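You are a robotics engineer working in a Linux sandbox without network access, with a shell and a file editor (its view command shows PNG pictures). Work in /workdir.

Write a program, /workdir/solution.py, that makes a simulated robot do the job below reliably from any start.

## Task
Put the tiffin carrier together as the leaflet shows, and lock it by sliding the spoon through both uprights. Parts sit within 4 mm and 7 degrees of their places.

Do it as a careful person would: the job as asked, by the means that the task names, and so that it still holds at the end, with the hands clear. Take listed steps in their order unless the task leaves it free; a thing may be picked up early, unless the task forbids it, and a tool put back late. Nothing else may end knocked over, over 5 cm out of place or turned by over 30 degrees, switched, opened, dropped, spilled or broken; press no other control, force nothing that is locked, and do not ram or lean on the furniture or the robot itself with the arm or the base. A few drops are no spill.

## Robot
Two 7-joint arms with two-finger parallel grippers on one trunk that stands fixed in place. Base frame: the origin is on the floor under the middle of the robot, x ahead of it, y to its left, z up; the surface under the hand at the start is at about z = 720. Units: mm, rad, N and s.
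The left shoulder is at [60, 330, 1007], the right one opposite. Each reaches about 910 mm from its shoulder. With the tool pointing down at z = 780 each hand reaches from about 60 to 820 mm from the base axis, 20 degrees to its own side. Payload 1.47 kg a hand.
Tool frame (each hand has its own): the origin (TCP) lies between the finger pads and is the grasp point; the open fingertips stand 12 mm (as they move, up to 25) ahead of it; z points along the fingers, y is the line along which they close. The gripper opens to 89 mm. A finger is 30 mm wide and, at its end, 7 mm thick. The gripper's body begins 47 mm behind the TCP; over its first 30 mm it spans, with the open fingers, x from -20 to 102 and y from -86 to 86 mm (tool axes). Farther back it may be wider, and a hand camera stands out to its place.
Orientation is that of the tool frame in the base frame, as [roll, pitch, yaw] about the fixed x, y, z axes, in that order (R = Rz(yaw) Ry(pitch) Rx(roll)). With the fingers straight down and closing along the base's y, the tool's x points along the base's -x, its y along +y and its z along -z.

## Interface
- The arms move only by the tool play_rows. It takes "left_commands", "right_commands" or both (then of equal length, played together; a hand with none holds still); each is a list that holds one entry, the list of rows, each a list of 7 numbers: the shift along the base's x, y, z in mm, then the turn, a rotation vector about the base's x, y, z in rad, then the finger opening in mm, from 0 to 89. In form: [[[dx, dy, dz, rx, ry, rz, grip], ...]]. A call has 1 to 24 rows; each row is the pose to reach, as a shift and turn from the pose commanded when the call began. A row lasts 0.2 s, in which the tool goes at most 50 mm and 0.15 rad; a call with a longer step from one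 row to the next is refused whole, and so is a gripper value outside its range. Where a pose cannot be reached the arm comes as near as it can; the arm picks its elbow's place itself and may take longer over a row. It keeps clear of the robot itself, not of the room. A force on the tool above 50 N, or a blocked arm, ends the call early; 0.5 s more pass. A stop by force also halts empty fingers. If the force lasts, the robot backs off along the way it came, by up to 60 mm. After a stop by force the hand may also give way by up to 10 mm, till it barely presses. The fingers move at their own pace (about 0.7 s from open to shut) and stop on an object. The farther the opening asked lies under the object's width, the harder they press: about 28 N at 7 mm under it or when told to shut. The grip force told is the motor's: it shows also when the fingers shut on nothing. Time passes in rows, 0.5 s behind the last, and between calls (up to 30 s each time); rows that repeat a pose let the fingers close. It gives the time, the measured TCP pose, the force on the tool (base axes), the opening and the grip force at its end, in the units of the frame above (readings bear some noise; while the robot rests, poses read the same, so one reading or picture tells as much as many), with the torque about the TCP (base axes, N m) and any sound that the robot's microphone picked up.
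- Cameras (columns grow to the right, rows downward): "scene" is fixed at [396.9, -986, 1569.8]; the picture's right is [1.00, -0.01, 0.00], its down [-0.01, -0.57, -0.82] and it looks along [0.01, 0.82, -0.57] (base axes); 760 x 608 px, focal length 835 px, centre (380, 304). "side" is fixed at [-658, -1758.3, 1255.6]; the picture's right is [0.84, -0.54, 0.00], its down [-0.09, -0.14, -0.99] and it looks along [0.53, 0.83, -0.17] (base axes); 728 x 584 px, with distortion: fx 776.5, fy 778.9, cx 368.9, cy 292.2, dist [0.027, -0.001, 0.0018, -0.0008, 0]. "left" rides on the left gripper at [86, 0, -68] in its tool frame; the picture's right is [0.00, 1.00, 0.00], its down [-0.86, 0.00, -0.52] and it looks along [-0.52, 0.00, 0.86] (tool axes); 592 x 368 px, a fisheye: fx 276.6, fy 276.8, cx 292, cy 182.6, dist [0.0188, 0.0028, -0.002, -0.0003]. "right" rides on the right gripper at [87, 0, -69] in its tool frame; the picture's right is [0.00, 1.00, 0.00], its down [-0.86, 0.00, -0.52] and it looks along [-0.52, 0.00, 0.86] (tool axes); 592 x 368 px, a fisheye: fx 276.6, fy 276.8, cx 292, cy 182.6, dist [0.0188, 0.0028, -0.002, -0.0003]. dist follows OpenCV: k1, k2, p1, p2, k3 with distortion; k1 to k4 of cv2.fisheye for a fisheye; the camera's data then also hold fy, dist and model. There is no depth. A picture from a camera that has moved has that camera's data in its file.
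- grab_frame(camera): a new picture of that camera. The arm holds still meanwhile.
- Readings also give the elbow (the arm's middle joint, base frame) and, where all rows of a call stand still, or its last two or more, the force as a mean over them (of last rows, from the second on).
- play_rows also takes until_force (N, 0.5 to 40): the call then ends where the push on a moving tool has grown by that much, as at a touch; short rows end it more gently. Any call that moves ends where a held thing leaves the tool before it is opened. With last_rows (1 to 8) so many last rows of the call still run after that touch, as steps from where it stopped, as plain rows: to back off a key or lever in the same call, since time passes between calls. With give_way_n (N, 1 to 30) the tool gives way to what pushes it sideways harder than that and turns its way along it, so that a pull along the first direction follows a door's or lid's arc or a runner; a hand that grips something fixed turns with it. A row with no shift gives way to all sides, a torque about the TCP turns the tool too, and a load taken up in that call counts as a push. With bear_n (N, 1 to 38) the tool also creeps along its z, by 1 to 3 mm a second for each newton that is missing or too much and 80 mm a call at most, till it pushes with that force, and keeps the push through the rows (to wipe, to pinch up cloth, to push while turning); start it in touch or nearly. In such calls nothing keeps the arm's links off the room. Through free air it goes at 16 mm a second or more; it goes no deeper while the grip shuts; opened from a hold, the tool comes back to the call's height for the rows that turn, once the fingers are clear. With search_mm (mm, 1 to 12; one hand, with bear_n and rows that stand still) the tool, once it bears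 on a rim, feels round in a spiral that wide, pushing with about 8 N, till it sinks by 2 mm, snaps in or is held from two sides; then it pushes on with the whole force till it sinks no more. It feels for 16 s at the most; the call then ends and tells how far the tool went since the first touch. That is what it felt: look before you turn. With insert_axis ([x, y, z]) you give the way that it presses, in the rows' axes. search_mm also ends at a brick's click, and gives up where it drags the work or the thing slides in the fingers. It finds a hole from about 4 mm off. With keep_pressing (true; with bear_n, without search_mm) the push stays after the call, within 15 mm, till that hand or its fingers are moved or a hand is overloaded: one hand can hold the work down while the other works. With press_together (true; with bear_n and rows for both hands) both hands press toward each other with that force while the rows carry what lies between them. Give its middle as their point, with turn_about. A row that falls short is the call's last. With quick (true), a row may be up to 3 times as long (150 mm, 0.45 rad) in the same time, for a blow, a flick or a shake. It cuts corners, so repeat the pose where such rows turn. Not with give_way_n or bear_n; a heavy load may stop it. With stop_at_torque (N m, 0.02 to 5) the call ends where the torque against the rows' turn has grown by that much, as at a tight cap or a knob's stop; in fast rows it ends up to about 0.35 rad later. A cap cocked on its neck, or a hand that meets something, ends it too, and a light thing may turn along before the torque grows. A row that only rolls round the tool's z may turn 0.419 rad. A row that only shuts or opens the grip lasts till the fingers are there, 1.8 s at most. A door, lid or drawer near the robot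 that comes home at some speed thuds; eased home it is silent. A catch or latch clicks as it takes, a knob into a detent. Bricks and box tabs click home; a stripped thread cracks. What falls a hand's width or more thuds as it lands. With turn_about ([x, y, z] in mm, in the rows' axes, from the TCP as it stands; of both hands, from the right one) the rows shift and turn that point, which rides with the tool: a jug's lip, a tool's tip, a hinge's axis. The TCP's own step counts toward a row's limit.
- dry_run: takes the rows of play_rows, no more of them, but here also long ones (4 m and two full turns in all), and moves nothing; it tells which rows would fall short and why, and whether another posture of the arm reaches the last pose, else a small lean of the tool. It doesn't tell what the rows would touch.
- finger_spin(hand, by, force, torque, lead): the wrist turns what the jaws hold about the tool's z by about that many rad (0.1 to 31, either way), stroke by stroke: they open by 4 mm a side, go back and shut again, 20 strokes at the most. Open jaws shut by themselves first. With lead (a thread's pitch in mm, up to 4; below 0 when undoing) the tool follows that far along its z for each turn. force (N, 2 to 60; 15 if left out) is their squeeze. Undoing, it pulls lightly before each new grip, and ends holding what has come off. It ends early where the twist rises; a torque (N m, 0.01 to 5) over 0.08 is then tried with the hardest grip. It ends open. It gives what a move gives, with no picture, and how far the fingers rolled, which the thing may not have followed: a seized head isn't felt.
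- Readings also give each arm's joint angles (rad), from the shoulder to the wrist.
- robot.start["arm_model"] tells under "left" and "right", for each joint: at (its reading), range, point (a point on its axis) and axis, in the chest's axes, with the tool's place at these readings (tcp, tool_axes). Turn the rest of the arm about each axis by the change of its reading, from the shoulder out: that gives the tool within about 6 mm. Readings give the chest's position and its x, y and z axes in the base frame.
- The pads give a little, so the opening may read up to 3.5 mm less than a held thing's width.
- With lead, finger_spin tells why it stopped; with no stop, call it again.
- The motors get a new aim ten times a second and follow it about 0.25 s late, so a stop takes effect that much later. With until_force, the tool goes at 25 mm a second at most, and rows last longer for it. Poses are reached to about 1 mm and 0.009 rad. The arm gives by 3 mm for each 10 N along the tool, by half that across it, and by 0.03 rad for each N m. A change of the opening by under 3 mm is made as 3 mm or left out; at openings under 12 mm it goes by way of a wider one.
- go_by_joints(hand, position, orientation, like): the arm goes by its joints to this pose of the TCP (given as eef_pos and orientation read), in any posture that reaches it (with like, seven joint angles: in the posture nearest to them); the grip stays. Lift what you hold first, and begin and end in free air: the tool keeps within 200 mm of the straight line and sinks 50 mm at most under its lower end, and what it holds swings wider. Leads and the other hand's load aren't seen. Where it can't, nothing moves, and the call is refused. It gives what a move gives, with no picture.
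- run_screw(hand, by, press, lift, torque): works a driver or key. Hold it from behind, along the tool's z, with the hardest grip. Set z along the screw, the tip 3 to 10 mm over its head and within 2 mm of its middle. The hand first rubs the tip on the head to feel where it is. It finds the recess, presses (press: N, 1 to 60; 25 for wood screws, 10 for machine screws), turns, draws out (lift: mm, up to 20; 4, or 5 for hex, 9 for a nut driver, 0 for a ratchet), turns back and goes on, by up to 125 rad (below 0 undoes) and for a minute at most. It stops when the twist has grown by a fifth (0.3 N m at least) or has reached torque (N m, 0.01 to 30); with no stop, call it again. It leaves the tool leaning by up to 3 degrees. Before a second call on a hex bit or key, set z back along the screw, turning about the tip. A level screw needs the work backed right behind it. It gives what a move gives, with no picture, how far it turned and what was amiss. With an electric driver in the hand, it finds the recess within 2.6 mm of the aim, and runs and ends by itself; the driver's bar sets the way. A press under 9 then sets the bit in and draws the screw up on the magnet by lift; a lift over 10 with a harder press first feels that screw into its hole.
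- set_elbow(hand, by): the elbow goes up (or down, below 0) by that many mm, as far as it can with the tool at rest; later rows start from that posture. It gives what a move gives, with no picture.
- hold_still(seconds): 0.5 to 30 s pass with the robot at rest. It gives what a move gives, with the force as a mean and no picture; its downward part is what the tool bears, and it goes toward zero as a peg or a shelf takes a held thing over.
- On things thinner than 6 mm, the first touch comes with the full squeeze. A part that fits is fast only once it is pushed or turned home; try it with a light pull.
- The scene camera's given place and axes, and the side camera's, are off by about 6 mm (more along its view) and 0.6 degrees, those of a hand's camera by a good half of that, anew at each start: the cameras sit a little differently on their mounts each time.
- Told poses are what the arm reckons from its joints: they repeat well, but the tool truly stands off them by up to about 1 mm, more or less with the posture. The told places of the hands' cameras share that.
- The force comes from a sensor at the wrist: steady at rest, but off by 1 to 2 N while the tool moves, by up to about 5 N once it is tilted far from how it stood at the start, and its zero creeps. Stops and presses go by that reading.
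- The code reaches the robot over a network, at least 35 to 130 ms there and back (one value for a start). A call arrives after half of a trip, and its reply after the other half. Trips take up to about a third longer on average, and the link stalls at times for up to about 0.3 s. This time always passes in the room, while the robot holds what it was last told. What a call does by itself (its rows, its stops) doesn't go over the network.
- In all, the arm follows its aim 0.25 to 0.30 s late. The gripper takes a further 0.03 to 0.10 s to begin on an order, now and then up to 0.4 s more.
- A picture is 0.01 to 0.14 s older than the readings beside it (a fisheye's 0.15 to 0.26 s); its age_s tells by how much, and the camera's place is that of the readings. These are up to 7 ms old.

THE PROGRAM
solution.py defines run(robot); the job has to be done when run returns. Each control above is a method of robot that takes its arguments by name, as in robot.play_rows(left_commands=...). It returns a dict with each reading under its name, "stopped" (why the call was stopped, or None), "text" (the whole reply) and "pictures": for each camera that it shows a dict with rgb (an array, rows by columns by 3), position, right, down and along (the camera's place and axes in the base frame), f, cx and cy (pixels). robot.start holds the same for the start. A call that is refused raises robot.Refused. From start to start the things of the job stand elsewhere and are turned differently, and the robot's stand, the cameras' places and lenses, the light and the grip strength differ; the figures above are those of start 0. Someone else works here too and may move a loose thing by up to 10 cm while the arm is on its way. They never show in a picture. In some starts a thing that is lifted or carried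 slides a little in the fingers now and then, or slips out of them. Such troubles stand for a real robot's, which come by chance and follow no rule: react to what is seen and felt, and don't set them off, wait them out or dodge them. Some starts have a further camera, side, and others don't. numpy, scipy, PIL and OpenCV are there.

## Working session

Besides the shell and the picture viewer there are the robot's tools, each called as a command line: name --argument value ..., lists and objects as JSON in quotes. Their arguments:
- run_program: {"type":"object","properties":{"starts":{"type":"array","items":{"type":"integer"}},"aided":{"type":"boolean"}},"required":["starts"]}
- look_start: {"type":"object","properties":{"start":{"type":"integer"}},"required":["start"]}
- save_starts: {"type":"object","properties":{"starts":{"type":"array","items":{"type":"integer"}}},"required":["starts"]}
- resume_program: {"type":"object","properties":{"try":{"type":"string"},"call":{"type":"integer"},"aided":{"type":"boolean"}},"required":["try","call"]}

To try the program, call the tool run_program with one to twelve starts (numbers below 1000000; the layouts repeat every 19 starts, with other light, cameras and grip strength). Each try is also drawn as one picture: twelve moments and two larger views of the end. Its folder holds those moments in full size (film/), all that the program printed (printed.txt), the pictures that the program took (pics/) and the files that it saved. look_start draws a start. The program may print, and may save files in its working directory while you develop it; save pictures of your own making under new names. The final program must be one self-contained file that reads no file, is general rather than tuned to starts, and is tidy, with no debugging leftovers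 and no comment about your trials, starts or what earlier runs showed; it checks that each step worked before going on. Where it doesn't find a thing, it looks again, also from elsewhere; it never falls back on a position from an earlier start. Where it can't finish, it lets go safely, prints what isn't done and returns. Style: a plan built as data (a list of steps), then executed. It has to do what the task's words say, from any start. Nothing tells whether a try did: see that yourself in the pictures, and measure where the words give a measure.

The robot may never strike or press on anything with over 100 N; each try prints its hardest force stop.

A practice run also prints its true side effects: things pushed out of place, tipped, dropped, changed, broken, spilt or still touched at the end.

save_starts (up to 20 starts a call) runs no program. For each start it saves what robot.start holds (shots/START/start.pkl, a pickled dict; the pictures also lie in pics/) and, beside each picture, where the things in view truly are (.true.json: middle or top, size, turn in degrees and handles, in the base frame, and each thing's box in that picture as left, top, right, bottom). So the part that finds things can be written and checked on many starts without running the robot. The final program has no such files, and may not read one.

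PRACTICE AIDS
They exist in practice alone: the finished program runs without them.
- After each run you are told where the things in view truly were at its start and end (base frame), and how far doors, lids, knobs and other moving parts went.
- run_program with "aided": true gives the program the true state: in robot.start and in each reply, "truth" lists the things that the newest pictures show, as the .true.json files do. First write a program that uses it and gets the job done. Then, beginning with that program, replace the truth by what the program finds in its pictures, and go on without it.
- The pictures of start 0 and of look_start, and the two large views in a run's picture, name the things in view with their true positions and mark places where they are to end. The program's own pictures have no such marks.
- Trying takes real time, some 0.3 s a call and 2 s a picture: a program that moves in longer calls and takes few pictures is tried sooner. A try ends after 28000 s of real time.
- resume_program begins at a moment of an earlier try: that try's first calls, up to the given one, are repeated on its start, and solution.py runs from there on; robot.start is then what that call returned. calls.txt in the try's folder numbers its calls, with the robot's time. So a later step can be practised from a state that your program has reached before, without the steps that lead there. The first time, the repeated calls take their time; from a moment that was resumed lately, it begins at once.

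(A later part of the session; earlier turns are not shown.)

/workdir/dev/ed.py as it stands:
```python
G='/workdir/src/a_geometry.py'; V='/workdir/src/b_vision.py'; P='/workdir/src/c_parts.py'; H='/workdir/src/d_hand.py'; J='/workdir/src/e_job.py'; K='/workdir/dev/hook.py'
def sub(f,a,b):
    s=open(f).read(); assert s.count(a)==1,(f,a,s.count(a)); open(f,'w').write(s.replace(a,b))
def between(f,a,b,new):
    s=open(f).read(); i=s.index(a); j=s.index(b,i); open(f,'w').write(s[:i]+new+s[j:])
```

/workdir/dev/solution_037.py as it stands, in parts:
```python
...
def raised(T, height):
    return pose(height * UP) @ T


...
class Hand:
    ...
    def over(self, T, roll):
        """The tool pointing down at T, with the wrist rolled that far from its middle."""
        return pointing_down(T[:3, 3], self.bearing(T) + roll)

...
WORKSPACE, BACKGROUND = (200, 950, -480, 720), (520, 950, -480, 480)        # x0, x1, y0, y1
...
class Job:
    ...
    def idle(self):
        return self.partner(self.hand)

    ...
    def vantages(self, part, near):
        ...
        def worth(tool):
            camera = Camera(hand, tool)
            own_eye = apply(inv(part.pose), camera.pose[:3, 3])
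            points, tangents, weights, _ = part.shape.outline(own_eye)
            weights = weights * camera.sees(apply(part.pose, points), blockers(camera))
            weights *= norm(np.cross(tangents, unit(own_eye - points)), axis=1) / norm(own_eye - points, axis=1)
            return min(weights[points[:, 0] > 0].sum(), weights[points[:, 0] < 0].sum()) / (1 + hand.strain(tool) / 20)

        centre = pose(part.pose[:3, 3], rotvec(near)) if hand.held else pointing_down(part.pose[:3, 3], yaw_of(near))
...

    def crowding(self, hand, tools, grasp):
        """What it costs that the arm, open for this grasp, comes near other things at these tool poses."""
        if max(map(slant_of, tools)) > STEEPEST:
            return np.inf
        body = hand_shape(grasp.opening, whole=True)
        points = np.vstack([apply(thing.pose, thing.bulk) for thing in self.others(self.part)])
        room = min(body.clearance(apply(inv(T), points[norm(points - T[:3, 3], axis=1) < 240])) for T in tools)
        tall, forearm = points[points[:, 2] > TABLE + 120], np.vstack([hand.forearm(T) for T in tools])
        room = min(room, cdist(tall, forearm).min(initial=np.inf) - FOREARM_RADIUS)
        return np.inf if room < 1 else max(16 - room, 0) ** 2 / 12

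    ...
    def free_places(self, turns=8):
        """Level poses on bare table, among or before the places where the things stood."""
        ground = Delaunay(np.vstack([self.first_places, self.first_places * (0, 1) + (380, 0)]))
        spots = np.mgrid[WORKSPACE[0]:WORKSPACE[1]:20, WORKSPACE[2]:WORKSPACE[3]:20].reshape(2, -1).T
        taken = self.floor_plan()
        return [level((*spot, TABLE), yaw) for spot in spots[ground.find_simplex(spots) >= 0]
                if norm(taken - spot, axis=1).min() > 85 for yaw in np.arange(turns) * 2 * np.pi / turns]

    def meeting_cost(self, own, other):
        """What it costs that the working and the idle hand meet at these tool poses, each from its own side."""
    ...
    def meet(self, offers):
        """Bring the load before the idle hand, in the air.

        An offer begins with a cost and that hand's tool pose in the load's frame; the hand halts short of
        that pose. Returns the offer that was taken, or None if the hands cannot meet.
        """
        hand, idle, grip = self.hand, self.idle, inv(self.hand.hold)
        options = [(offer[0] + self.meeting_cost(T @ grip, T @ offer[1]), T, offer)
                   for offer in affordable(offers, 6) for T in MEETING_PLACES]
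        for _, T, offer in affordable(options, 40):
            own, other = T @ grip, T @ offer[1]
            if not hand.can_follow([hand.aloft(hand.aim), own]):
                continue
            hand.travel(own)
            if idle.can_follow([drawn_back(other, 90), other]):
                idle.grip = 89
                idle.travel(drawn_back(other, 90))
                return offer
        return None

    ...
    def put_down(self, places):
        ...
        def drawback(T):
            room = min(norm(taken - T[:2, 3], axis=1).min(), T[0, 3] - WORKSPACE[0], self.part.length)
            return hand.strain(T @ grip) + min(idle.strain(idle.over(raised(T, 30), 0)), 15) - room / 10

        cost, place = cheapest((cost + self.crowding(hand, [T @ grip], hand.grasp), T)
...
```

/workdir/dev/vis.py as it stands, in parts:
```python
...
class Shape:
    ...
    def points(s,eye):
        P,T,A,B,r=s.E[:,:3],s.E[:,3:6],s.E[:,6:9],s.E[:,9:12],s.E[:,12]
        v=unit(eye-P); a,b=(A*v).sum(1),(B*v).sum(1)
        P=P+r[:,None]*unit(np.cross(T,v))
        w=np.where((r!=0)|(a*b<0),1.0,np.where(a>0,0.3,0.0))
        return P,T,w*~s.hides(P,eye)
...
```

```bash
cd /workdir && rm -rf /tmp/src_037 && cp -r src /tmp/src_037; PYTHONPATH=dev:$PYTHONPATH python - <<'E'
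from ed import *
sub(J,"""            return min(weights[points[:, 0] > 0].sum(), weights[points[:, 0] < 0].sum()) / (1 + hand.strain(tool) / 20)
""","""            cost = hand.strain(tool) + (self.edge_cost(tool @ hand.hold) if hand.held else 0)
            return min(weights[points[:, 0] > 0].sum(), weights[points[:, 0] < 0].sum()) / (1 + cost / 20)
""")
sub(J,"""    def crowding(self, hand, tools, grasp):
""","""    def edge_cost(self, T):
        \"\"\"What it costs to have the part at T, where it might fall over the table's front edge.\"\"\"
        return (max(self.first_places[:, 0].min() + 150 - T[0, 3], 0) / 50) ** 3

    def crowding(self, hand, tools, grasp):
""")
sub(J,"""        \"\"\"Level poses on bare table, among or before the places where the things stood.\"\"\"
        ground = Delaunay(np.vstack([self.first_places, self.first_places * (0, 1) + (380, 0)]))
""","""        \"\"\"Level poses on bare table, among the places where the things stood and as far in front as any of them.\"\"\"
        front = self.first_places * (0, 1) + (self.first_places[:, 0].min(), 0)
        ground = Delaunay(np.vstack([self.first_places, front]))
""")
sub(J,"options = [(offer[0] + self.meeting_cost(T @ grip, T @ offer[1]), T, offer)","options = [(offer[0] + self.edge_cost(T) + self.meeting_cost(T @ grip, T @ offer[1]), T, offer)")
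sub(J,"""            room = min(norm(taken - T[:2, 3], axis=1).min(), T[0, 3] - WORKSPACE[0], self.part.length)
            return hand.strain(T @ grip) + min(idle.strain(idle.over(raised(T, 30), 0)), 15) - room / 10
""","""            room = min(norm(taken - T[:2, 3], axis=1).min(), self.part.length)
            strain = hand.strain(T @ grip) + min(idle.strain(idle.over(raised(T, 30), 0)), 15)
            return strain + self.edge_cost(T) - room / 10
""")
E
cat dev/t_spin.py; cat dev/t_moved.py
```

```text
# wrist spins with a load, between consecutive pictures
import sys,re; sys.path.insert(0,'/workdir/dev')
from rv import *
for pat in sys.argv[1:]:
    for f in sorted(glob.glob(f'runs/{pat}*/log.txt')):
        R=Run(f.split('/')[1]); last={}; out=[]
        for r in R.rec:
            h=R.hands[r['hand']]; roll=wrap(yaw_of(r['tool'])-h.bearing(r['tool'])); p=last.get(h.name)
            if p and p[1] and r['held'] and abs(roll-p[0])>4: out.append('%s%d(%.1f>%.1f,%d)'%(r['held'][:2],r['i'],p[0],roll,gap(p[2],r['tool'])))
            last[h.name]=(roll,r['held'],r['tool'])
        print(f[5:-8],int(f.split('start')[1][:3])%19,' '.join(out))
# how often a part that stands close to other things cannot be reached: t_moved.py PARTS MODE N
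import sys; sys.path.insert(0,'/workdir/dev')
from t_plan import *
names=sys.argv[1].split(','); mode=sys.argv[2]; N=int(sys.argv[3]); rng=np.random.default_rng(1)
tot=Counter(); bad=Counter(); ind=Counter()
for n in range(19):
    try: job=job_of(n)
    except IndexError: continue
    for st in PLAN:
        job.step,job.part=st,job.loose[st.part]; p=job.part; T0=p.pose
        if st.part in names:
          for k in range(N):
            while True:
                a=rng.uniform(0,6.283)
                if mode=='moved': T=pose(rng.uniform(60,100)*np.array([np.cos(a),np.sin(a),0]))@T0; least=12
                else: T=p.lies[0].at(level(job.carrier.pose[:3,3]+rng.uniform(60,150)*np.array([np.cos(a),np.sin(a),0]),rng.uniform(0,6.283))); least=2
                if job.room(T)>least and T[0,3]>270: break
            p.pose=T; tot[st.part]+=1
            if mode=='moved' and job.room(T)>70 and T[0,3]<650: continue
            try:
                job.choose_grasp(); g=job.hand.grasp
                if job.direct_cost(job.hand,g)==np.inf: ind[st.part]+=1
            except Setback:
                bad[st.part]+=1; print(n,st.part,T[:2,3].round(),'in carrier',(inv(job.carrier.pose)@T)[:2,3].round(),'yaw %.0f'%np.degrees(wrap(yaw_of(inv(job.carrier.pose)@T),np.pi)),'room %.0f'%job.room(T),flush=True)
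          p.pose=T0
        job.add_to_carrier()
print('total',dict(tot),'unreachable',dict(bad),'indirect',dict(ind))
```

```bash
cd /workdir && cmp solution.py dev/solution_037.py && echo same && diff -r /tmp/src_037 src; cat dev/t_vant.py; cat dev/t_plan.py
```

```text
same
diff -r /tmp/src_037/e_job.py src/e_job.py
223c223,224
<             return min(weights[points[:, 0] > 0].sum(), weights[points[:, 0] < 0].sum()) / (1 + hand.strain(tool) / 20)
---
>             cost = hand.strain(tool) + (self.edge_cost(tool @ hand.hold) if hand.held else 0)
>             return min(weights[points[:, 0] > 0].sum(), weights[points[:, 0] < 0].sum()) / (1 + cost / 20)
310a312,315
>     def edge_cost(self, T):
>         """What it costs to have the part at T, where it might fall over the table's front edge."""
>         return (max(self.first_places[:, 0].min() + 150 - T[0, 3], 0) / 50) ** 3
> 
382,383c387,389
<         """Level poses on bare table, among or before the places where the things stood."""
<         ground = Delaunay(np.vstack([self.first_places, self.first_places * (0, 1) + (380, 0)]))
---
>         """Level poses on bare table, among the places where the things stood and as far in front as any of them."""
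>         front = self.first_places * (0, 1) + (self.first_places[:, 0].min(), 0)
>         ground = Delaunay(np.vstack([self.first_places, front]))
474c480
<         options = [(offer[0] + self.meeting_cost(T @ grip, T @ offer[1]), T, offer)
---
>         options = [(offer[0] + self.edge_cost(T) + self.meeting_cost(T @ grip, T @ offer[1]), T, offer)
615,616c621,623
<             room = min(norm(taken - T[:2, 3], axis=1).min(), T[0, 3] - WORKSPACE[0], self.part.length)
<             return hand.strain(T @ grip) + min(idle.strain(idle.over(raised(T, 30), 0)), 15) - room / 10
---
>             room = min(norm(taken - T[:2, 3], axis=1).min(), self.part.length)
>             strain = hand.strain(T @ grip) + min(idle.strain(idle.over(raised(T, 30), 0)), 15)
>             return strain + self.edge_cost(T) - room / 10
import glob,numpy as np,pickle
seen={}
for d in sorted(glob.glob('/workdir/runs/031_*'))+sorted(glob.glob('/workdir/runs/026_*'))+sorted(glob.glob('/workdir/runs/022_*'))+sorted(glob.glob('/workdir/runs/021_*')):
    lay=int(d.split('start')[1])%19
    if lay in seen: continue
    try: ck=list(pickle.load(open(d+'/ck.pkl','rb')).values())[-1]; _,rec=pickle.load(open(d+'/views.pkl','rb'))
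    except Exception as e: continue
    edge=ck['rest'][0,3]-350; out={}
    for r in rec:
        if r['held']: out.setdefault(r['held'][:4],[]).append(int((r['tool']@r['hold'])[0,3]-edge))
    seen[lay]=1; print(lay,'front-edge %.0f'%(ck['first'][:,0].min()-edge),{k:v[1:4] for k,v in out.items()})
# the planner's choices over the 19 layouts: python dev/t_plan.py PART[,PART] [layouts]
import sys,json; sys.path.insert(0,'/workdir/dev')
from off import *
Hand.can_follow=lambda s,w:True; Hand.park=lambda s:None
def job_of(n):
    start=pickle.load(open(f'shots/{n}/start.pkl','rb')); tr={}
    for f in glob.glob(f'shots/{n}/pics/*.true.json'):
        j=json.load(open(f)); tr.update(truth_of(j if isinstance(j,list) else j['things']))
    for d in sorted(glob.glob('runs/0[12][0246]_start*')):
        if int(d.split('start')[1])%19==n and int(d[5:8])>=12:
            for r in pickle.load(open(d+'/views.pkl','rb'))[1][:6]: tr={**truth_of(r['truth']),**tr}
            break
    job=Job(Fake(start))
    def true(name): return [t for k,t in tr.items() if {'carrier':'frame'}.get(name,name).split()[0] in k and 'rest' not in k][0]
    for p in [job.carrier,*job.loose.values()]:
        t=true(p.name); p.pose=p.lies[0].at(level((*t['centre'][:2],TABLE),np.radians(t['yaw'])))
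    t=true('leaflet'); job.leaflet.pose=level((*t['centre'][:2],TABLE),np.radians(t['yaw']))@pose((0,-96,0))
    job.first_places=np.array([p.pose[:2,3] for p in [job.carrier,*job.loose.values()]]); job.spoon_rest.pose=job.loose['spoon'].pose
    return job
if __name__=='__main__':
  for n in map(int,sys.argv[2:] or range(19)):
    try: job=job_of(n)
    except IndexError: print(n,'missing'); continue
    out=[]; t0=time.process_time()
    for st in PLAN:
        job.step,job.part=st,job.loose[st.part]; p=job.part
        if st.part in sys.argv[1].split(',') or sys.argv[1]=='all':
          try:
            tw=job.choose_grasp(); h=job.hand; g=h.grasp; c,turn=job.easiest_turn(h,inv(g.carrying)); T=p.pose@tw@g.closing
            reach=lambda T:norm(h.wrist(T)-h.shoulder)
            s='%s g%.0f pick %.0f/%.0f in %.0f'%(h.name[0],g.cost,reach(T),job.crowding(h,[T],g),c)
            if turn is not None:
                s+=' r%.0f'%max(reach(job.place(turn,o)@g.carrying) for o in (0,st.clear))
                if st.watched: s+=' lean %.2f droop r%.0f post %.0f'%(g.carrying[0,2],max(reach(job.place(turn,o)@inv(pose(turn=(0,0.12,0))@inv(g.carrying))) for o in (0,st.clear)),job.best_post(h,[job.place(turn,o)@g.carrying for o in np.linspace(0,st.clear,4)])[0])
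            out.append(s)
          except Setback as e: out.append('SETBACK '+str(e))
        job.add_to_carrier()
    print(n,job.carrier.pose[:2,3],'%.0f'%np.degrees(yaw_of(job.carrier.pose)),' | '.join(out),'%.0fs'%(time.process_time()-t0),flush=True)
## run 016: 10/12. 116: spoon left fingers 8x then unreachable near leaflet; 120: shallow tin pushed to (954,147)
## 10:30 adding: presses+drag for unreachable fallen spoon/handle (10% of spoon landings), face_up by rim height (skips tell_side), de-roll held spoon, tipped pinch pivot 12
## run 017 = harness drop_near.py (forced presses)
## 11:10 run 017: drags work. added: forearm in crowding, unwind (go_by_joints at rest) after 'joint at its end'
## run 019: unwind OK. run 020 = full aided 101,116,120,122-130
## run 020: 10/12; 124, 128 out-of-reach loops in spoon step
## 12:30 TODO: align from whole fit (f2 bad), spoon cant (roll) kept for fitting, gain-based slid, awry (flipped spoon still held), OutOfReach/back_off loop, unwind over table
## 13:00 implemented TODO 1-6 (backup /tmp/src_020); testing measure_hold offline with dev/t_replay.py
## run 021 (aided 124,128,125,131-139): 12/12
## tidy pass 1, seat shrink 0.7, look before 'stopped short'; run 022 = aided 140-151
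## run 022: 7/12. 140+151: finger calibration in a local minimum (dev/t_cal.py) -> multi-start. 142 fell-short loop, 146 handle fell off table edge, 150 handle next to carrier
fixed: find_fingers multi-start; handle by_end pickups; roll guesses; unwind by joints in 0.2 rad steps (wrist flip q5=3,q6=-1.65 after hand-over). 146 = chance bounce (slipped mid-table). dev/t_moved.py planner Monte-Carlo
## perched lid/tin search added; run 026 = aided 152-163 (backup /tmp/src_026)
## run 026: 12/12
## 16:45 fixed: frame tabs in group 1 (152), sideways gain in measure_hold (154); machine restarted
## run 027 = clean build, unaided 164-175 (backup /tmp/src_027)
```

```bash
cd /workdir && wc -l src/* && sed -n 1,420p src/e_job.py
```

```text
  440 src/a_geometry.py
  274 src/b_vision.py
  199 src/c_parts.py
  238 src/d_hand.py
  741 src/e_job.py
 1892 total


# ---------------------------------------------------------------- the job

@dataclass
class Step:
    """Bring a part home along a straight way. Places are in the frame's axes."""
    part: str
    home: tuple                         # of the part's origin
    way: tuple                          # from there outward
    clear: float                        # how far out the part is clear of the carrier
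    stops: tuple                        # how far out it halts for a look; the last but one is past all uprights' edges
    seated: bool = True                 # whether its way ends against something
    hover: float = 0.0                  # how far above that way it is carried
    watched: bool = False               # whether the other hand watches it from the side


PLAN = [
    Step("deep tin", (0, 0, 3.7), (0, 0, 1), 207, (153, 135, 7)),
    Step("medium tin", (0, 0, 59.8), (0, 0, 1), 151, (107, 89, 7)),
    Step("shallow tin", (0, 0, 105.7), (0, 0, 1), 105, (71, 53, 7)),
    Step("lid", (0, 0, 141.8), (0, 0, 1), 69, (58, 40, 7)),
    Step("handle", (0, 0, 150.5), (0, 0, 1), 60, (32, 14, 7)),
    Step("spoon", (17.9, 0, 175.6), (1, 0, 0), 165, (146, 133, 25, 14, 5), seated=False, hover=2.6, watched=True),
]

SURVEY = {"left": [(400, 430, 3.9), (520, 330, 2.1), (480, 130, 5.1)],      # x, y and yaw of the tool
          "right": [(400, -300, 2.4), (520, -200, 4.2), (480, 0, 1.2)]}
WORKSPACE, BACKGROUND = (200, 950, -480, 720), (520, 950, -480, 480)        # x0, x1, y0, y1
ATTEMPTS = 50                           # for each step
DETOUR = 100                            # the cost of a hold that has to be changed on the way
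STEEPEST = 0.8                          # how far a tool may slant near the table
SLIDES = [pose((x, 0, z), (0, pivot, 0)) for pivot in (0, -0.06, 0.06, -0.15, 0.15, -0.3, 0.3)     # in the tool's axes
          for x, z in ((0, 0), (-5, 0), (5, 0), (0, 5), (0, 11), (0, 17), (0, 24))]
SLIDES += [pose(turn=(0, pivot, twist)) for pivot in (0, -0.08, 0.08) for twist in (-0.2, -0.1, 0.1, 0.2)]
SLIDES += [rolled(roll) for roll in (-0.24, -0.12, 0.12, 0.24)]
DROOP = pose(turn=(0, 0.12, 0))         # by which a long load may sink in the fingers
TILTS = [pose(turn=turn) for turn in ((0, 0, 0), (0.2, 0, 0), (-0.2, 0, 0), (0, 0.2, 0), (0, -0.2, 0))]
MEETING_PLACES = [level((x, y, TABLE + 370), yaw) @ rolled(roll) for x in (400, 480, 560) for y in (-150, 0, 150)
                  for yaw in np.arange(12) * np.pi / 6 for roll in np.arange(24) * np.pi / 12]
MOVED = 18                              # the least shift of a part that is no error of the pictures
CONVINCING = 0.37                       # the least merit of a fit that is believed


class Job:
    def __init__(self, robot):
        self.hands = [Hand(robot, name) for name in ("left", "right")]
        self.hand = self.hands[0]       # the one at work
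        self.loose = make_parts()       # by name; a part leaves when it is home
        self.frame = self.loose.pop("frame")
        self.carrier = replace(self.frame, name="carrier")      # the frame with all that is on it
        self.seat = np.zeros(3)         # how far its top part stands off its axis, reckoned on the low side
        self.spoon_rest, self.leaflet = Part("spoon rest", spoon_rest_shape()), make_leaflet()
        self.first_places = []          # where the things stood at the beginning
        self.step = self.part = None    # the step in hand and its part
        self.done = []                  # for each step done, its part and the carrier as that was before
        self.attempts = Counter()       # by part
        self.misses = Counter()         # by hand and grasp, how often it has failed on the part as that lies now

    def partner(self, hand):
        return self.hands[hand is self.hands[0]]

    @property
    def idle(self):
        return self.partner(self.hand)

    def use(self, hand):
        self.hand = hand
        self.idle.park()

    def others(self, part):
        """The things on the table besides the part and the load."""
        loads = [hand.held for hand in self.hands]
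        return [thing for thing in (self.carrier, self.spoon_rest, self.leaflet, *self.loose.values())
                if thing is not part and thing not in loads and thing.pose is not None]

    def room(self, T):
        """How far the step's part is from the other things when it is at T."""
        points = apply(T, self.part.bulk)
        return min(thing.shape.clearance(apply(inv(thing.pose), points)) for thing in self.others(self.part))

    def blockers(self, part):
        """A function that tells what may hide the part in a view."""
        fixtures = (self.spoon_rest, self.leaflet)
        things = [(thing.shape, thing.pose) for thing in self.others(part) if thing not in fixtures]
        return lambda view: view.own + things + (view.load if part is not self.hand.held else [])

    def turns(self):
        """The turns about the frame's axis at which the step can be done."""
        return max(self.frame.twins(np.eye(4)), self.part.twins(np.eye(4)), key=len)

    def place(self, turn, out):
        """The part's pose so far out on its way."""
        return self.carrier.pose @ turn @ level(np.add(self.step.home, np.multiply(self.step.way, out)))

    def progress(self, T):
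        """For the part at T: its turn, how far out it is, and its distance and angle off its way."""
        turn = min(self.turns(), key=lambda turn: norm(difference(self.place(turn, 0), T)[3:]))
        out = apply(inv(self.place(turn, 0)), T[:3, 3]) @ self.step.way
        off = difference(T, self.place(turn, out))
        return turn, out, norm(off[:3]), norm(off[3:]) if self.part.period else tilt_of(T)

    def way_left(self):
        """How far the load is from home."""
        return self.progress(self.hand.load)[1]

    def in_carrier(self, T):
        _, out, distance, _ = self.progress(T)
        return -20 < out < self.step.clear and distance < 40

    # ------------------------------------------------------------ looking

    def tour(self, shift=(0, 0, 0)):
        """Pictures of the whole table, by hand. A hand with a load goes last."""
        views = {}
        for hand in sorted(self.hands, key=lambda hand: bool(hand.held)):
            self.use(hand)
            hand.grip, views[hand] = hand.grip if hand.held else 89, []
            for place in np.add(SURVEY[hand.name], shift):
                hand.travel(pointing_down((*place[:2], TABLE + 340), place[2]))
                views[hand].append(hand.picture())
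        return views

    def survey(self):
        """Calibrate the cameras and find all parts."""
        things, views = [self.carrier, *self.loose.values()], self.tour()
        for hand in self.hands:
            find_fingers(hand, views[hand])
        for thing in things:
            self.spot(thing, sum(views.values(), []), WORKSPACE)
        landmarks = [(thing.shape, thing.pose, self.blockers(thing)) for thing in things if thing.pose is not None]
        for hand in self.hands:
            calibrate(hand, views[hand], landmarks, (2, 1.5, 1, 1, 1))
        for thing in things:
            if not self.spot(thing, sum(views.values(), [])):
                self.hunt(thing)
        self.spot(self.leaflet, sum(views.values(), []), BACKGROUND)
        self.first_places = np.array([thing.pose[:2, 3] for thing in things])
        self.spoon_rest.pose = self.loose["spoon"].pose

    def search(self, part, views, region):
        """(handicap, fit) for the places in the region where the part may be; the unlikelier has to fit better."""
        blockers = self.blockers(part)
        fits = [(0.01, search_lying(part, lie, views, blockers, region)) for lie in part.lies]
        if part is self.part and inside(region, self.carrier.pose):
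            guesses = [self.place(turn, out) @ tilt for turn in self.turns()[:2] for tilt in TILTS
                       for out in np.arange(-6, self.step.clear - 8, 6)]
            fits.append((0.03, best_of(loose_fits(part.shape, guesses, views, blockers, 4))))
            on_top = [part.lies[0].lifted(self.step.home[2] + out - part.lies[0].height) for out in (0, 6)]
            fits += [(0.04, search_lying(part, lie, views, blockers, around(self.carrier.pose, 60))) for lie in on_top]
        if part is self.part and part.pickups and len(views) > 1:
            fits.append((0.05, search_leaning(part, views, blockers, region)))
        floor = TABLE - (6 if part.profile else 2.5)
        return [(handicap, f) for handicap, f in fits if f.shown.min() > 8 and part.lowest(f.pose) > floor]

    def spot(self, part, views, region=None):
        """Update the part's pose if the views show it there or, with a region, anywhere in that."""
        fits = self.search(part, views, region) if region else []
        if part.pose is not None:
            spread = ON_TABLE if part.lies_flat() and not part.fallen else PERCHED
            fits.append((0, fit(part.shape, part.pose, views, self.blockers(part), spread)))
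        if part is self.part:           # it cannot be on the table under the carrier
            fits = [(handicap, f) for handicap, f in fits
                    if f.pose[2, 3] > TABLE + 1.5 or gap(f.pose, self.carrier.pose) > 60]
        doubt, found = cheapest((handicap - f.merit, f.pose) for handicap, f in fits)
        if doubt > -CONVINCING:
            return False
        before = found if part.pose is None else part.pose
        if part.profile:                # a flat part's roll does not show; what has moved it may have turned it over
            found = unrolled(found)
            part.fallen |= part is self.part and part.shift(before, found) > MOVED
        part.pose = min(part.twins(found), key=lambda T: norm(difference(T, before)[3:]))
        return True

    def find(self, part):
        """Look for a part where it should be, then around there, then everywhere."""
        carrier, part.face_up = self.carrier, False
        if part.fallen:
            views = [view for turn in (-1.6, 1.6) for view in self.study(part, self.hand.over(part.pose, turn))]
        else:
            views = self.study(part, self.hand.aim)
        if inside(around(part.pose, 150), carrier.pose):
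            if not self.spot(carrier, views):
                self.spot(carrier, views, around(carrier.pose))
        if not (part.fallen or self.misses) and self.spot(part, views):
            return
        if not self.spot(part, views, around(part.pose, 250)):
            self.hunt(part)
        if not self.hand.held:
            self.use(min(self.hands, key=lambda hand: norm(hand.shoulder - part.pose[:3, 3])))
            lengthwise = self.hand.over(part.pose, wrap(yaw_of(part.pose) - self.hand.bearing(part.pose), np.pi))
            views += self.study(part, lengthwise)
            if not self.spot(part, views[-2:], around(part.pose, 60)):
                raise Setback(f"the {part.name} is not where it seemed to be")
            part.face_up = bool(part.profile) and self.rests_on_bowl(part, views)

    def rests_on_bowl(self, part, views):
        """Whether the spoon lies free on the table with the rim of its bowl clearly above that."""
        found = fit(part.shape, part.pose, views, self.blockers(part), LOOSE)
        rim = apply(found.pose, np.array([BOWL_X, 0, 0]))[2] - TABLE
        return found.merit > 0.5 and 2.5 < rim < 10 and self.room(part.pose) > 3

    def hunt(self, part):
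        """Search the whole table for the part, each time from other places."""
        for shift in ((-40, 50, 0.3), (40, -50, -0.3)):
            views = sum(self.tour(shift).values(), [])
            if part is self.part:
                self.spot(self.carrier, views, WORKSPACE)
            if self.spot(part, views, WORKSPACE):
                return
        raise Stuck(f"the {part.name} cannot be found")

    def vantages(self, part, near):
        """The tool poses to the two sides of near from which the part shows best."""
        hand, blockers, across = self.hand, self.blockers(part), turned(yaw_of(near))

        def worth(tool):
            camera = Camera(hand, tool)
            own_eye = apply(inv(part.pose), camera.pose[:3, 3])
            points, tangents, weights, _ = part.shape.outline(own_eye)
            weights = weights * camera.sees(apply(part.pose, points), blockers(camera))
            weights *= norm(np.cross(tangents, unit(own_eye - points)), axis=1) / norm(own_eye - points, axis=1)
            cost = hand.strain(tool) + (self.edge_cost(tool @ hand.hold) if hand.held else 0)
            return min(weights[points[:, 0] > 0].sum(), weights[points[:, 0] < 0].sum()) / (1 + cost / 20)

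        centre = pose(part.pose[:3, 3], rotvec(near)) if hand.held else pointing_down(part.pose[:3, 3], yaw_of(near))
        return [max((hand.aloft(hand.short_of_stop(pose(apply(across, np.array([x, side * y, 0]))) @ centre, near))
                     for x in (-50, 10, 70) for y in (60, 110, 160)), key=worth) for side in (-1, 1)]

    def study(self, part, near):
        """Pictures of the part from both sides of near."""
        views = []
        for tool in sorted(self.vantages(part, near), key=lambda T: gap(T, self.hand.aim)):
            self.hand.travel(tool)
            views += self.look()
        return views

    def side_view(self):
        view, hand = self.idle.picture(), self.hand
        view.own.append((hand_shape(hand.opening, whole=True), hand.tool))
        view.load = [(hand.held.shape, hand.load)]
        return view

    def look(self, just_taken=False):
        """The working hand's picture, and the other's if it is watching. They tell how the load sits."""
        views = [self.hand.picture()]
        if self.hand.held:
            views += [] if self.idle.parked else [self.side_view()]
            self.measure_hold(views, just_taken)
        return views

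    def measure_hold(self, views, just_taken):
        hand, part, watched = self.hand, self.hand.held, len(views) > 1
        blockers, hold = self.blockers(part), hand.hold @ rolled(hand.cant)
        spread = SLID if just_taken or watched else SNUG
        kept = fit(part.shape, hand.tool @ hold, views, blockers, spread, (2, 1.5, 1, 1))
        slid = loose_fits(part.shape, [hand.tool @ slide @ hold for slide in SLIDES], views, blockers, 4)

        def believed(f):                # a watcher can confirm any slide but a sideways one
            sideways = np.abs((apply(f.pose, part.bulk) - apply(kept.pose, part.bulk)) @ hand.tool[:3, 1]).max()
            gain = 0.01 if watched and sideways < 1 else 0.1
            return f.merit > max(kept.merit + gain, CONVINCING) and f.evidence > kept.evidence

        best = best_of([kept, *filter(believed, slid)])
        if hand.awry or best.best_share < 0.27:
            raise Setback(f"the {part.name} cannot be made out in the fingers")
        if just_taken or watched or part.shift(hand.tool @ hold, best.pose) > 2.5:
            hand.note_hold(best.pose)
        for view in views:
            view.load = [(part.shape, hand.load)]

    def align(self, views):
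        """Refine the carrier's pose by all of its edges, then by the frame's own."""
        carrier, blockers, reaches = self.carrier, self.blockers(self.carrier), (1.5, 1, 1, 1)
        carrier.pose = fit(carrier.shape, carrier.pose, views, blockers, ON_TABLE, reaches).pose
        stack = [(carrier.shape, carrier.pose)]
        frame = fit(self.frame.shape, carrier.pose, views, lambda view: blockers(view) + stack, ON_TABLE, reaches)
        if frame.seen > 120:
            carrier.pose = frame.pose

    def check_carrier(self, views):
        carrier = self.carrier
        now = fit(carrier.shape, carrier.pose, views, self.blockers(carrier), (3, 3, 0.02, 1e-4, 1e-4, 0.01))
        if now.seen > 35 and (now.best_share < 0.27 or gap(now.pose, carrier.pose) > 4 / len(views)):
            raise Setback("the carrier has moved")

    def check_top(self, views):
        """If the carrier's top part has left its place, put the load away and take up that part's step again."""
        (top, below), carrier, blockers = self.done[-1], self.carrier, self.blockers(self.carrier)
        top.pose = carrier.pose @ pose(PLAN[len(self.done) - 1].home)
        now = fit(top.shape, top.pose, views, lambda view: blockers(view) + [(below.shape, carrier.pose)], PERCHED)
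        if now.merit < CONVINCING or top.shift(top.pose, now.pose) > 8:
            self.put_away()
            self.done.pop()
            self.loose[top.name], self.carrier, self.seat = top, replace(below, pose=carrier.pose), np.zeros(3)
            raise Setback(f"the {top.name} is no longer in place")

    def post_watcher(self, tools):
        """Bring the idle hand to the side of the load's way, if there is room, and take its bearings by the carrier."""
        watcher, carrier = self.idle, self.carrier
        cost, post = self.best_post(self.hand, tools)
        if cost < np.inf and watcher.can_follow([post]):
            watcher.grip = 89
            watcher.travel(post)
            seen = fit(carrier.shape, carrier.pose, [self.side_view()], self.blockers(carrier), SHIFTED)
            if seen.merit < 0.3:
                raise Setback("the carrier has moved")
            watcher.tool = carrier.pose @ inv(seen.pose) @ watcher.tool

    # ------------------------------------------------------------ choosing

    def edge_cost(self, T):
        """What it costs to have the part at T, where it might fall over the table's front edge."""
        return (max(self.first_places[:, 0].min() + 150 - T[0, 3], 0) / 50) ** 3

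    def crowding(self, hand, tools, grasp):
        """What it costs that the arm, open for this grasp, comes near other things at these tool poses."""
        if max(map(slant_of, tools)) > STEEPEST:
            return np.inf
        body = hand_shape(grasp.opening, whole=True)
        points = np.vstack([apply(thing.pose, thing.bulk) for thing in self.others(self.part)])
        room = min(body.clearance(apply(inv(T), points[norm(points - T[:3, 3], axis=1) < 240])) for T in tools)
        tall, forearm = points[points[:, 2] > TABLE + 120], np.vstack([hand.forearm(T) for T in tools])
        room = min(room, cdist(tall, forearm).min(initial=np.inf) - FOREARM_RADIUS)
        return np.inf if room < 1 else max(16 - room, 0) ** 2 / 12

    def best_post(self, hand, tools):
        """(cost, tool pose) of the partner's best place for a side view while the hand is at these tool poses."""
        watcher, carrier, busy = self.partner(hand), self.carrier, hand.footprint(tools)

        def cost(post):
            way = [pose(share * difference(watcher.rest, post)[:3]) @ post for share in (0, 0.2, 0.4, 0.6)]
            room = norm(watcher.footprint(way)[:, None] - busy, axis=-1).min()
            slant = np.cos(yaw_of(post) - yaw_of(carrier.pose))
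            return np.inf if room < 150 else watcher.strain(post) + 8 * slant ** 2 + (max(220 - room, 0) / 30) ** 2

        posts = [pointing_down(apply(level(carrier.pose[:3, 3], yaw), np.array([distance, 0, 310])), yaw, lean)
                 for yaw in np.arange(0, 2 * np.pi, 0.2) for distance, lean in ((130, -0.45), (180, -0.6))]
        return cheapest((cost(post), post) for post in posts)

    def easiest_turn(self, hand, hold):
        """(cost, turn) of the easiest way to bring the part home with this hold."""
        best = np.inf, None
        for turn in self.turns():
            tools = [self.place(turn, out) @ inv(hold) for out in np.linspace(0, self.step.clear, 4)]
            cost = max(map(hand.strain, tools))
            if cost < best[0]:
                cost += self.crowding(hand, tools, self.part.grasps[0])
            if cost < best[0] and self.step.watched:
                drooped = self.place(turn, self.step.clear) @ inv(DROOP @ hold)
                cost += 15 * np.isinf(hand.strain(drooped)) + min(self.best_post(hand, tools)[0], 25)
            best = cheapest([best, (cost, turn)])
        return best

    def direct_cost(self, hand, grasp):
        """What it costs to bring the part home with this grasp."""
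        return self.easiest_turn(hand, inv(grasp.carrying))[0] if grasp in self.part.grasps else np.inf

    def choose_grasp(self):
        """Choose a hand and its grasp; return the turn to the part's twin on which it is used."""
        part, options = self.part, []
        grasps = [*part.pickups, *(() if part.fallen and part.profile else part.grasps),
                  *(part.presses if part.lowest(part.pose) < TABLE + 10 else ())]
        detours = {hand: DETOUR + min(self.direct_cost(self.partner(hand), part.grasps[0]), 30) for hand in self.hands}
        for hand, grasp in itertools.product(self.hands, grasps):
            onward = None
            for twin in part.twins(np.eye(4)):
                tools = [raised(part.pose @ twin @ grasp.closing, height) for height in (0, 35, 70, 140, 210)]
                cost = grasp.cost + max(map(hand.strain, tools[:3]))
                cost += 10 * self.misses[hand, grasp] + (hand is not self.hand)
                if cost < np.inf and lowest_point(tools[0], grasp.opening) + grasp.deeper > TABLE + 0.4:
                    onward = min(self.direct_cost(hand, grasp), detours[hand]) if onward is None else onward
                    options.append((cost + onward + self.crowding(hand, tools, grasp), hand, grasp, twin))
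        for _, hand, grasp, twin in affordable(options, 12):
            closing = part.pose @ twin @ grasp.closing
            self.use(hand)
            if hand.can_follow([hand.aloft(hand.aim), hand.aloft(closing), closing]):
                hand.grasp = grasp
                return twin
        raise Setback(f"the {part.name} cannot be reached")

    def floor_plan(self):
        """Points of the table that the other things stand on."""
        return np.vstack([apply(thing.pose, thing.bulk)[:, :2] for thing in self.others(self.part)])

    def free_places(self, turns=8):
        """Level poses on bare table, among the places where the things stood and as far in front as any of them."""
        front = self.first_places * (0, 1) + (self.first_places[:, 0].min(), 0)
        ground = Delaunay(np.vstack([self.first_places, front]))
        spots = np.mgrid[WORKSPACE[0]:WORKSPACE[1]:20, WORKSPACE[2]:WORKSPACE[3]:20].reshape(2, -1).T
        taken = self.floor_plan()
        return [level((*spot, TABLE), yaw) for spot in spots[ground.find_simplex(spots) >= 0]
                if norm(taken - spot, axis=1).min() > 85 for yaw in np.arange(turns) * 2 * np.pi / turns]

    def meeting_cost(self, own, other):
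        """What it costs that the working and the idle hand meet at these tool poses, each from its own side."""
        hand, idle, slants = self.hand, self.idle, np.array([slant_of(own), slant_of(other)])
        if slants.max() > 1.7 or hand.side * (hand.wrist(own) - idle.wrist(other))[1] < 150:
            return np.inf
        over_carrier = max(250 - gap(at_height(own, TABLE), self.carrier.pose), 0)
        strain = hand.strain(own) + max(idle.strain(other), idle.strain(drawn_back(other, 90)))
        return strain + 4 * slants @ slants + (over_carrier / 60) ** 2

    # ------------------------------------------------------------ handling

    def reach_for(self):
        """Bring a hand to the part, ready to close on it or press it. Returns the pose of the twin that is meant."""
        twin = self.choose_grasp()
        hand, grasp, part, planned = self.hand, self.hand.grasp, self.part, self.part.pose

        def closing():
            return part.pose @ twin @ grasp.closing

        self.misses[hand, grasp] += 1
        hand.grip = grasp.opening
        hand.travel(closing())
        hand.feel_to(hand.within_reach(raised(closing(), 65)))
        if not self.spot(part, self.look(), around(part.pose)):
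            raise Setback(f"the {part.name} is not where it was")
        if part.shift(planned, part.pose) > MOVED:
```

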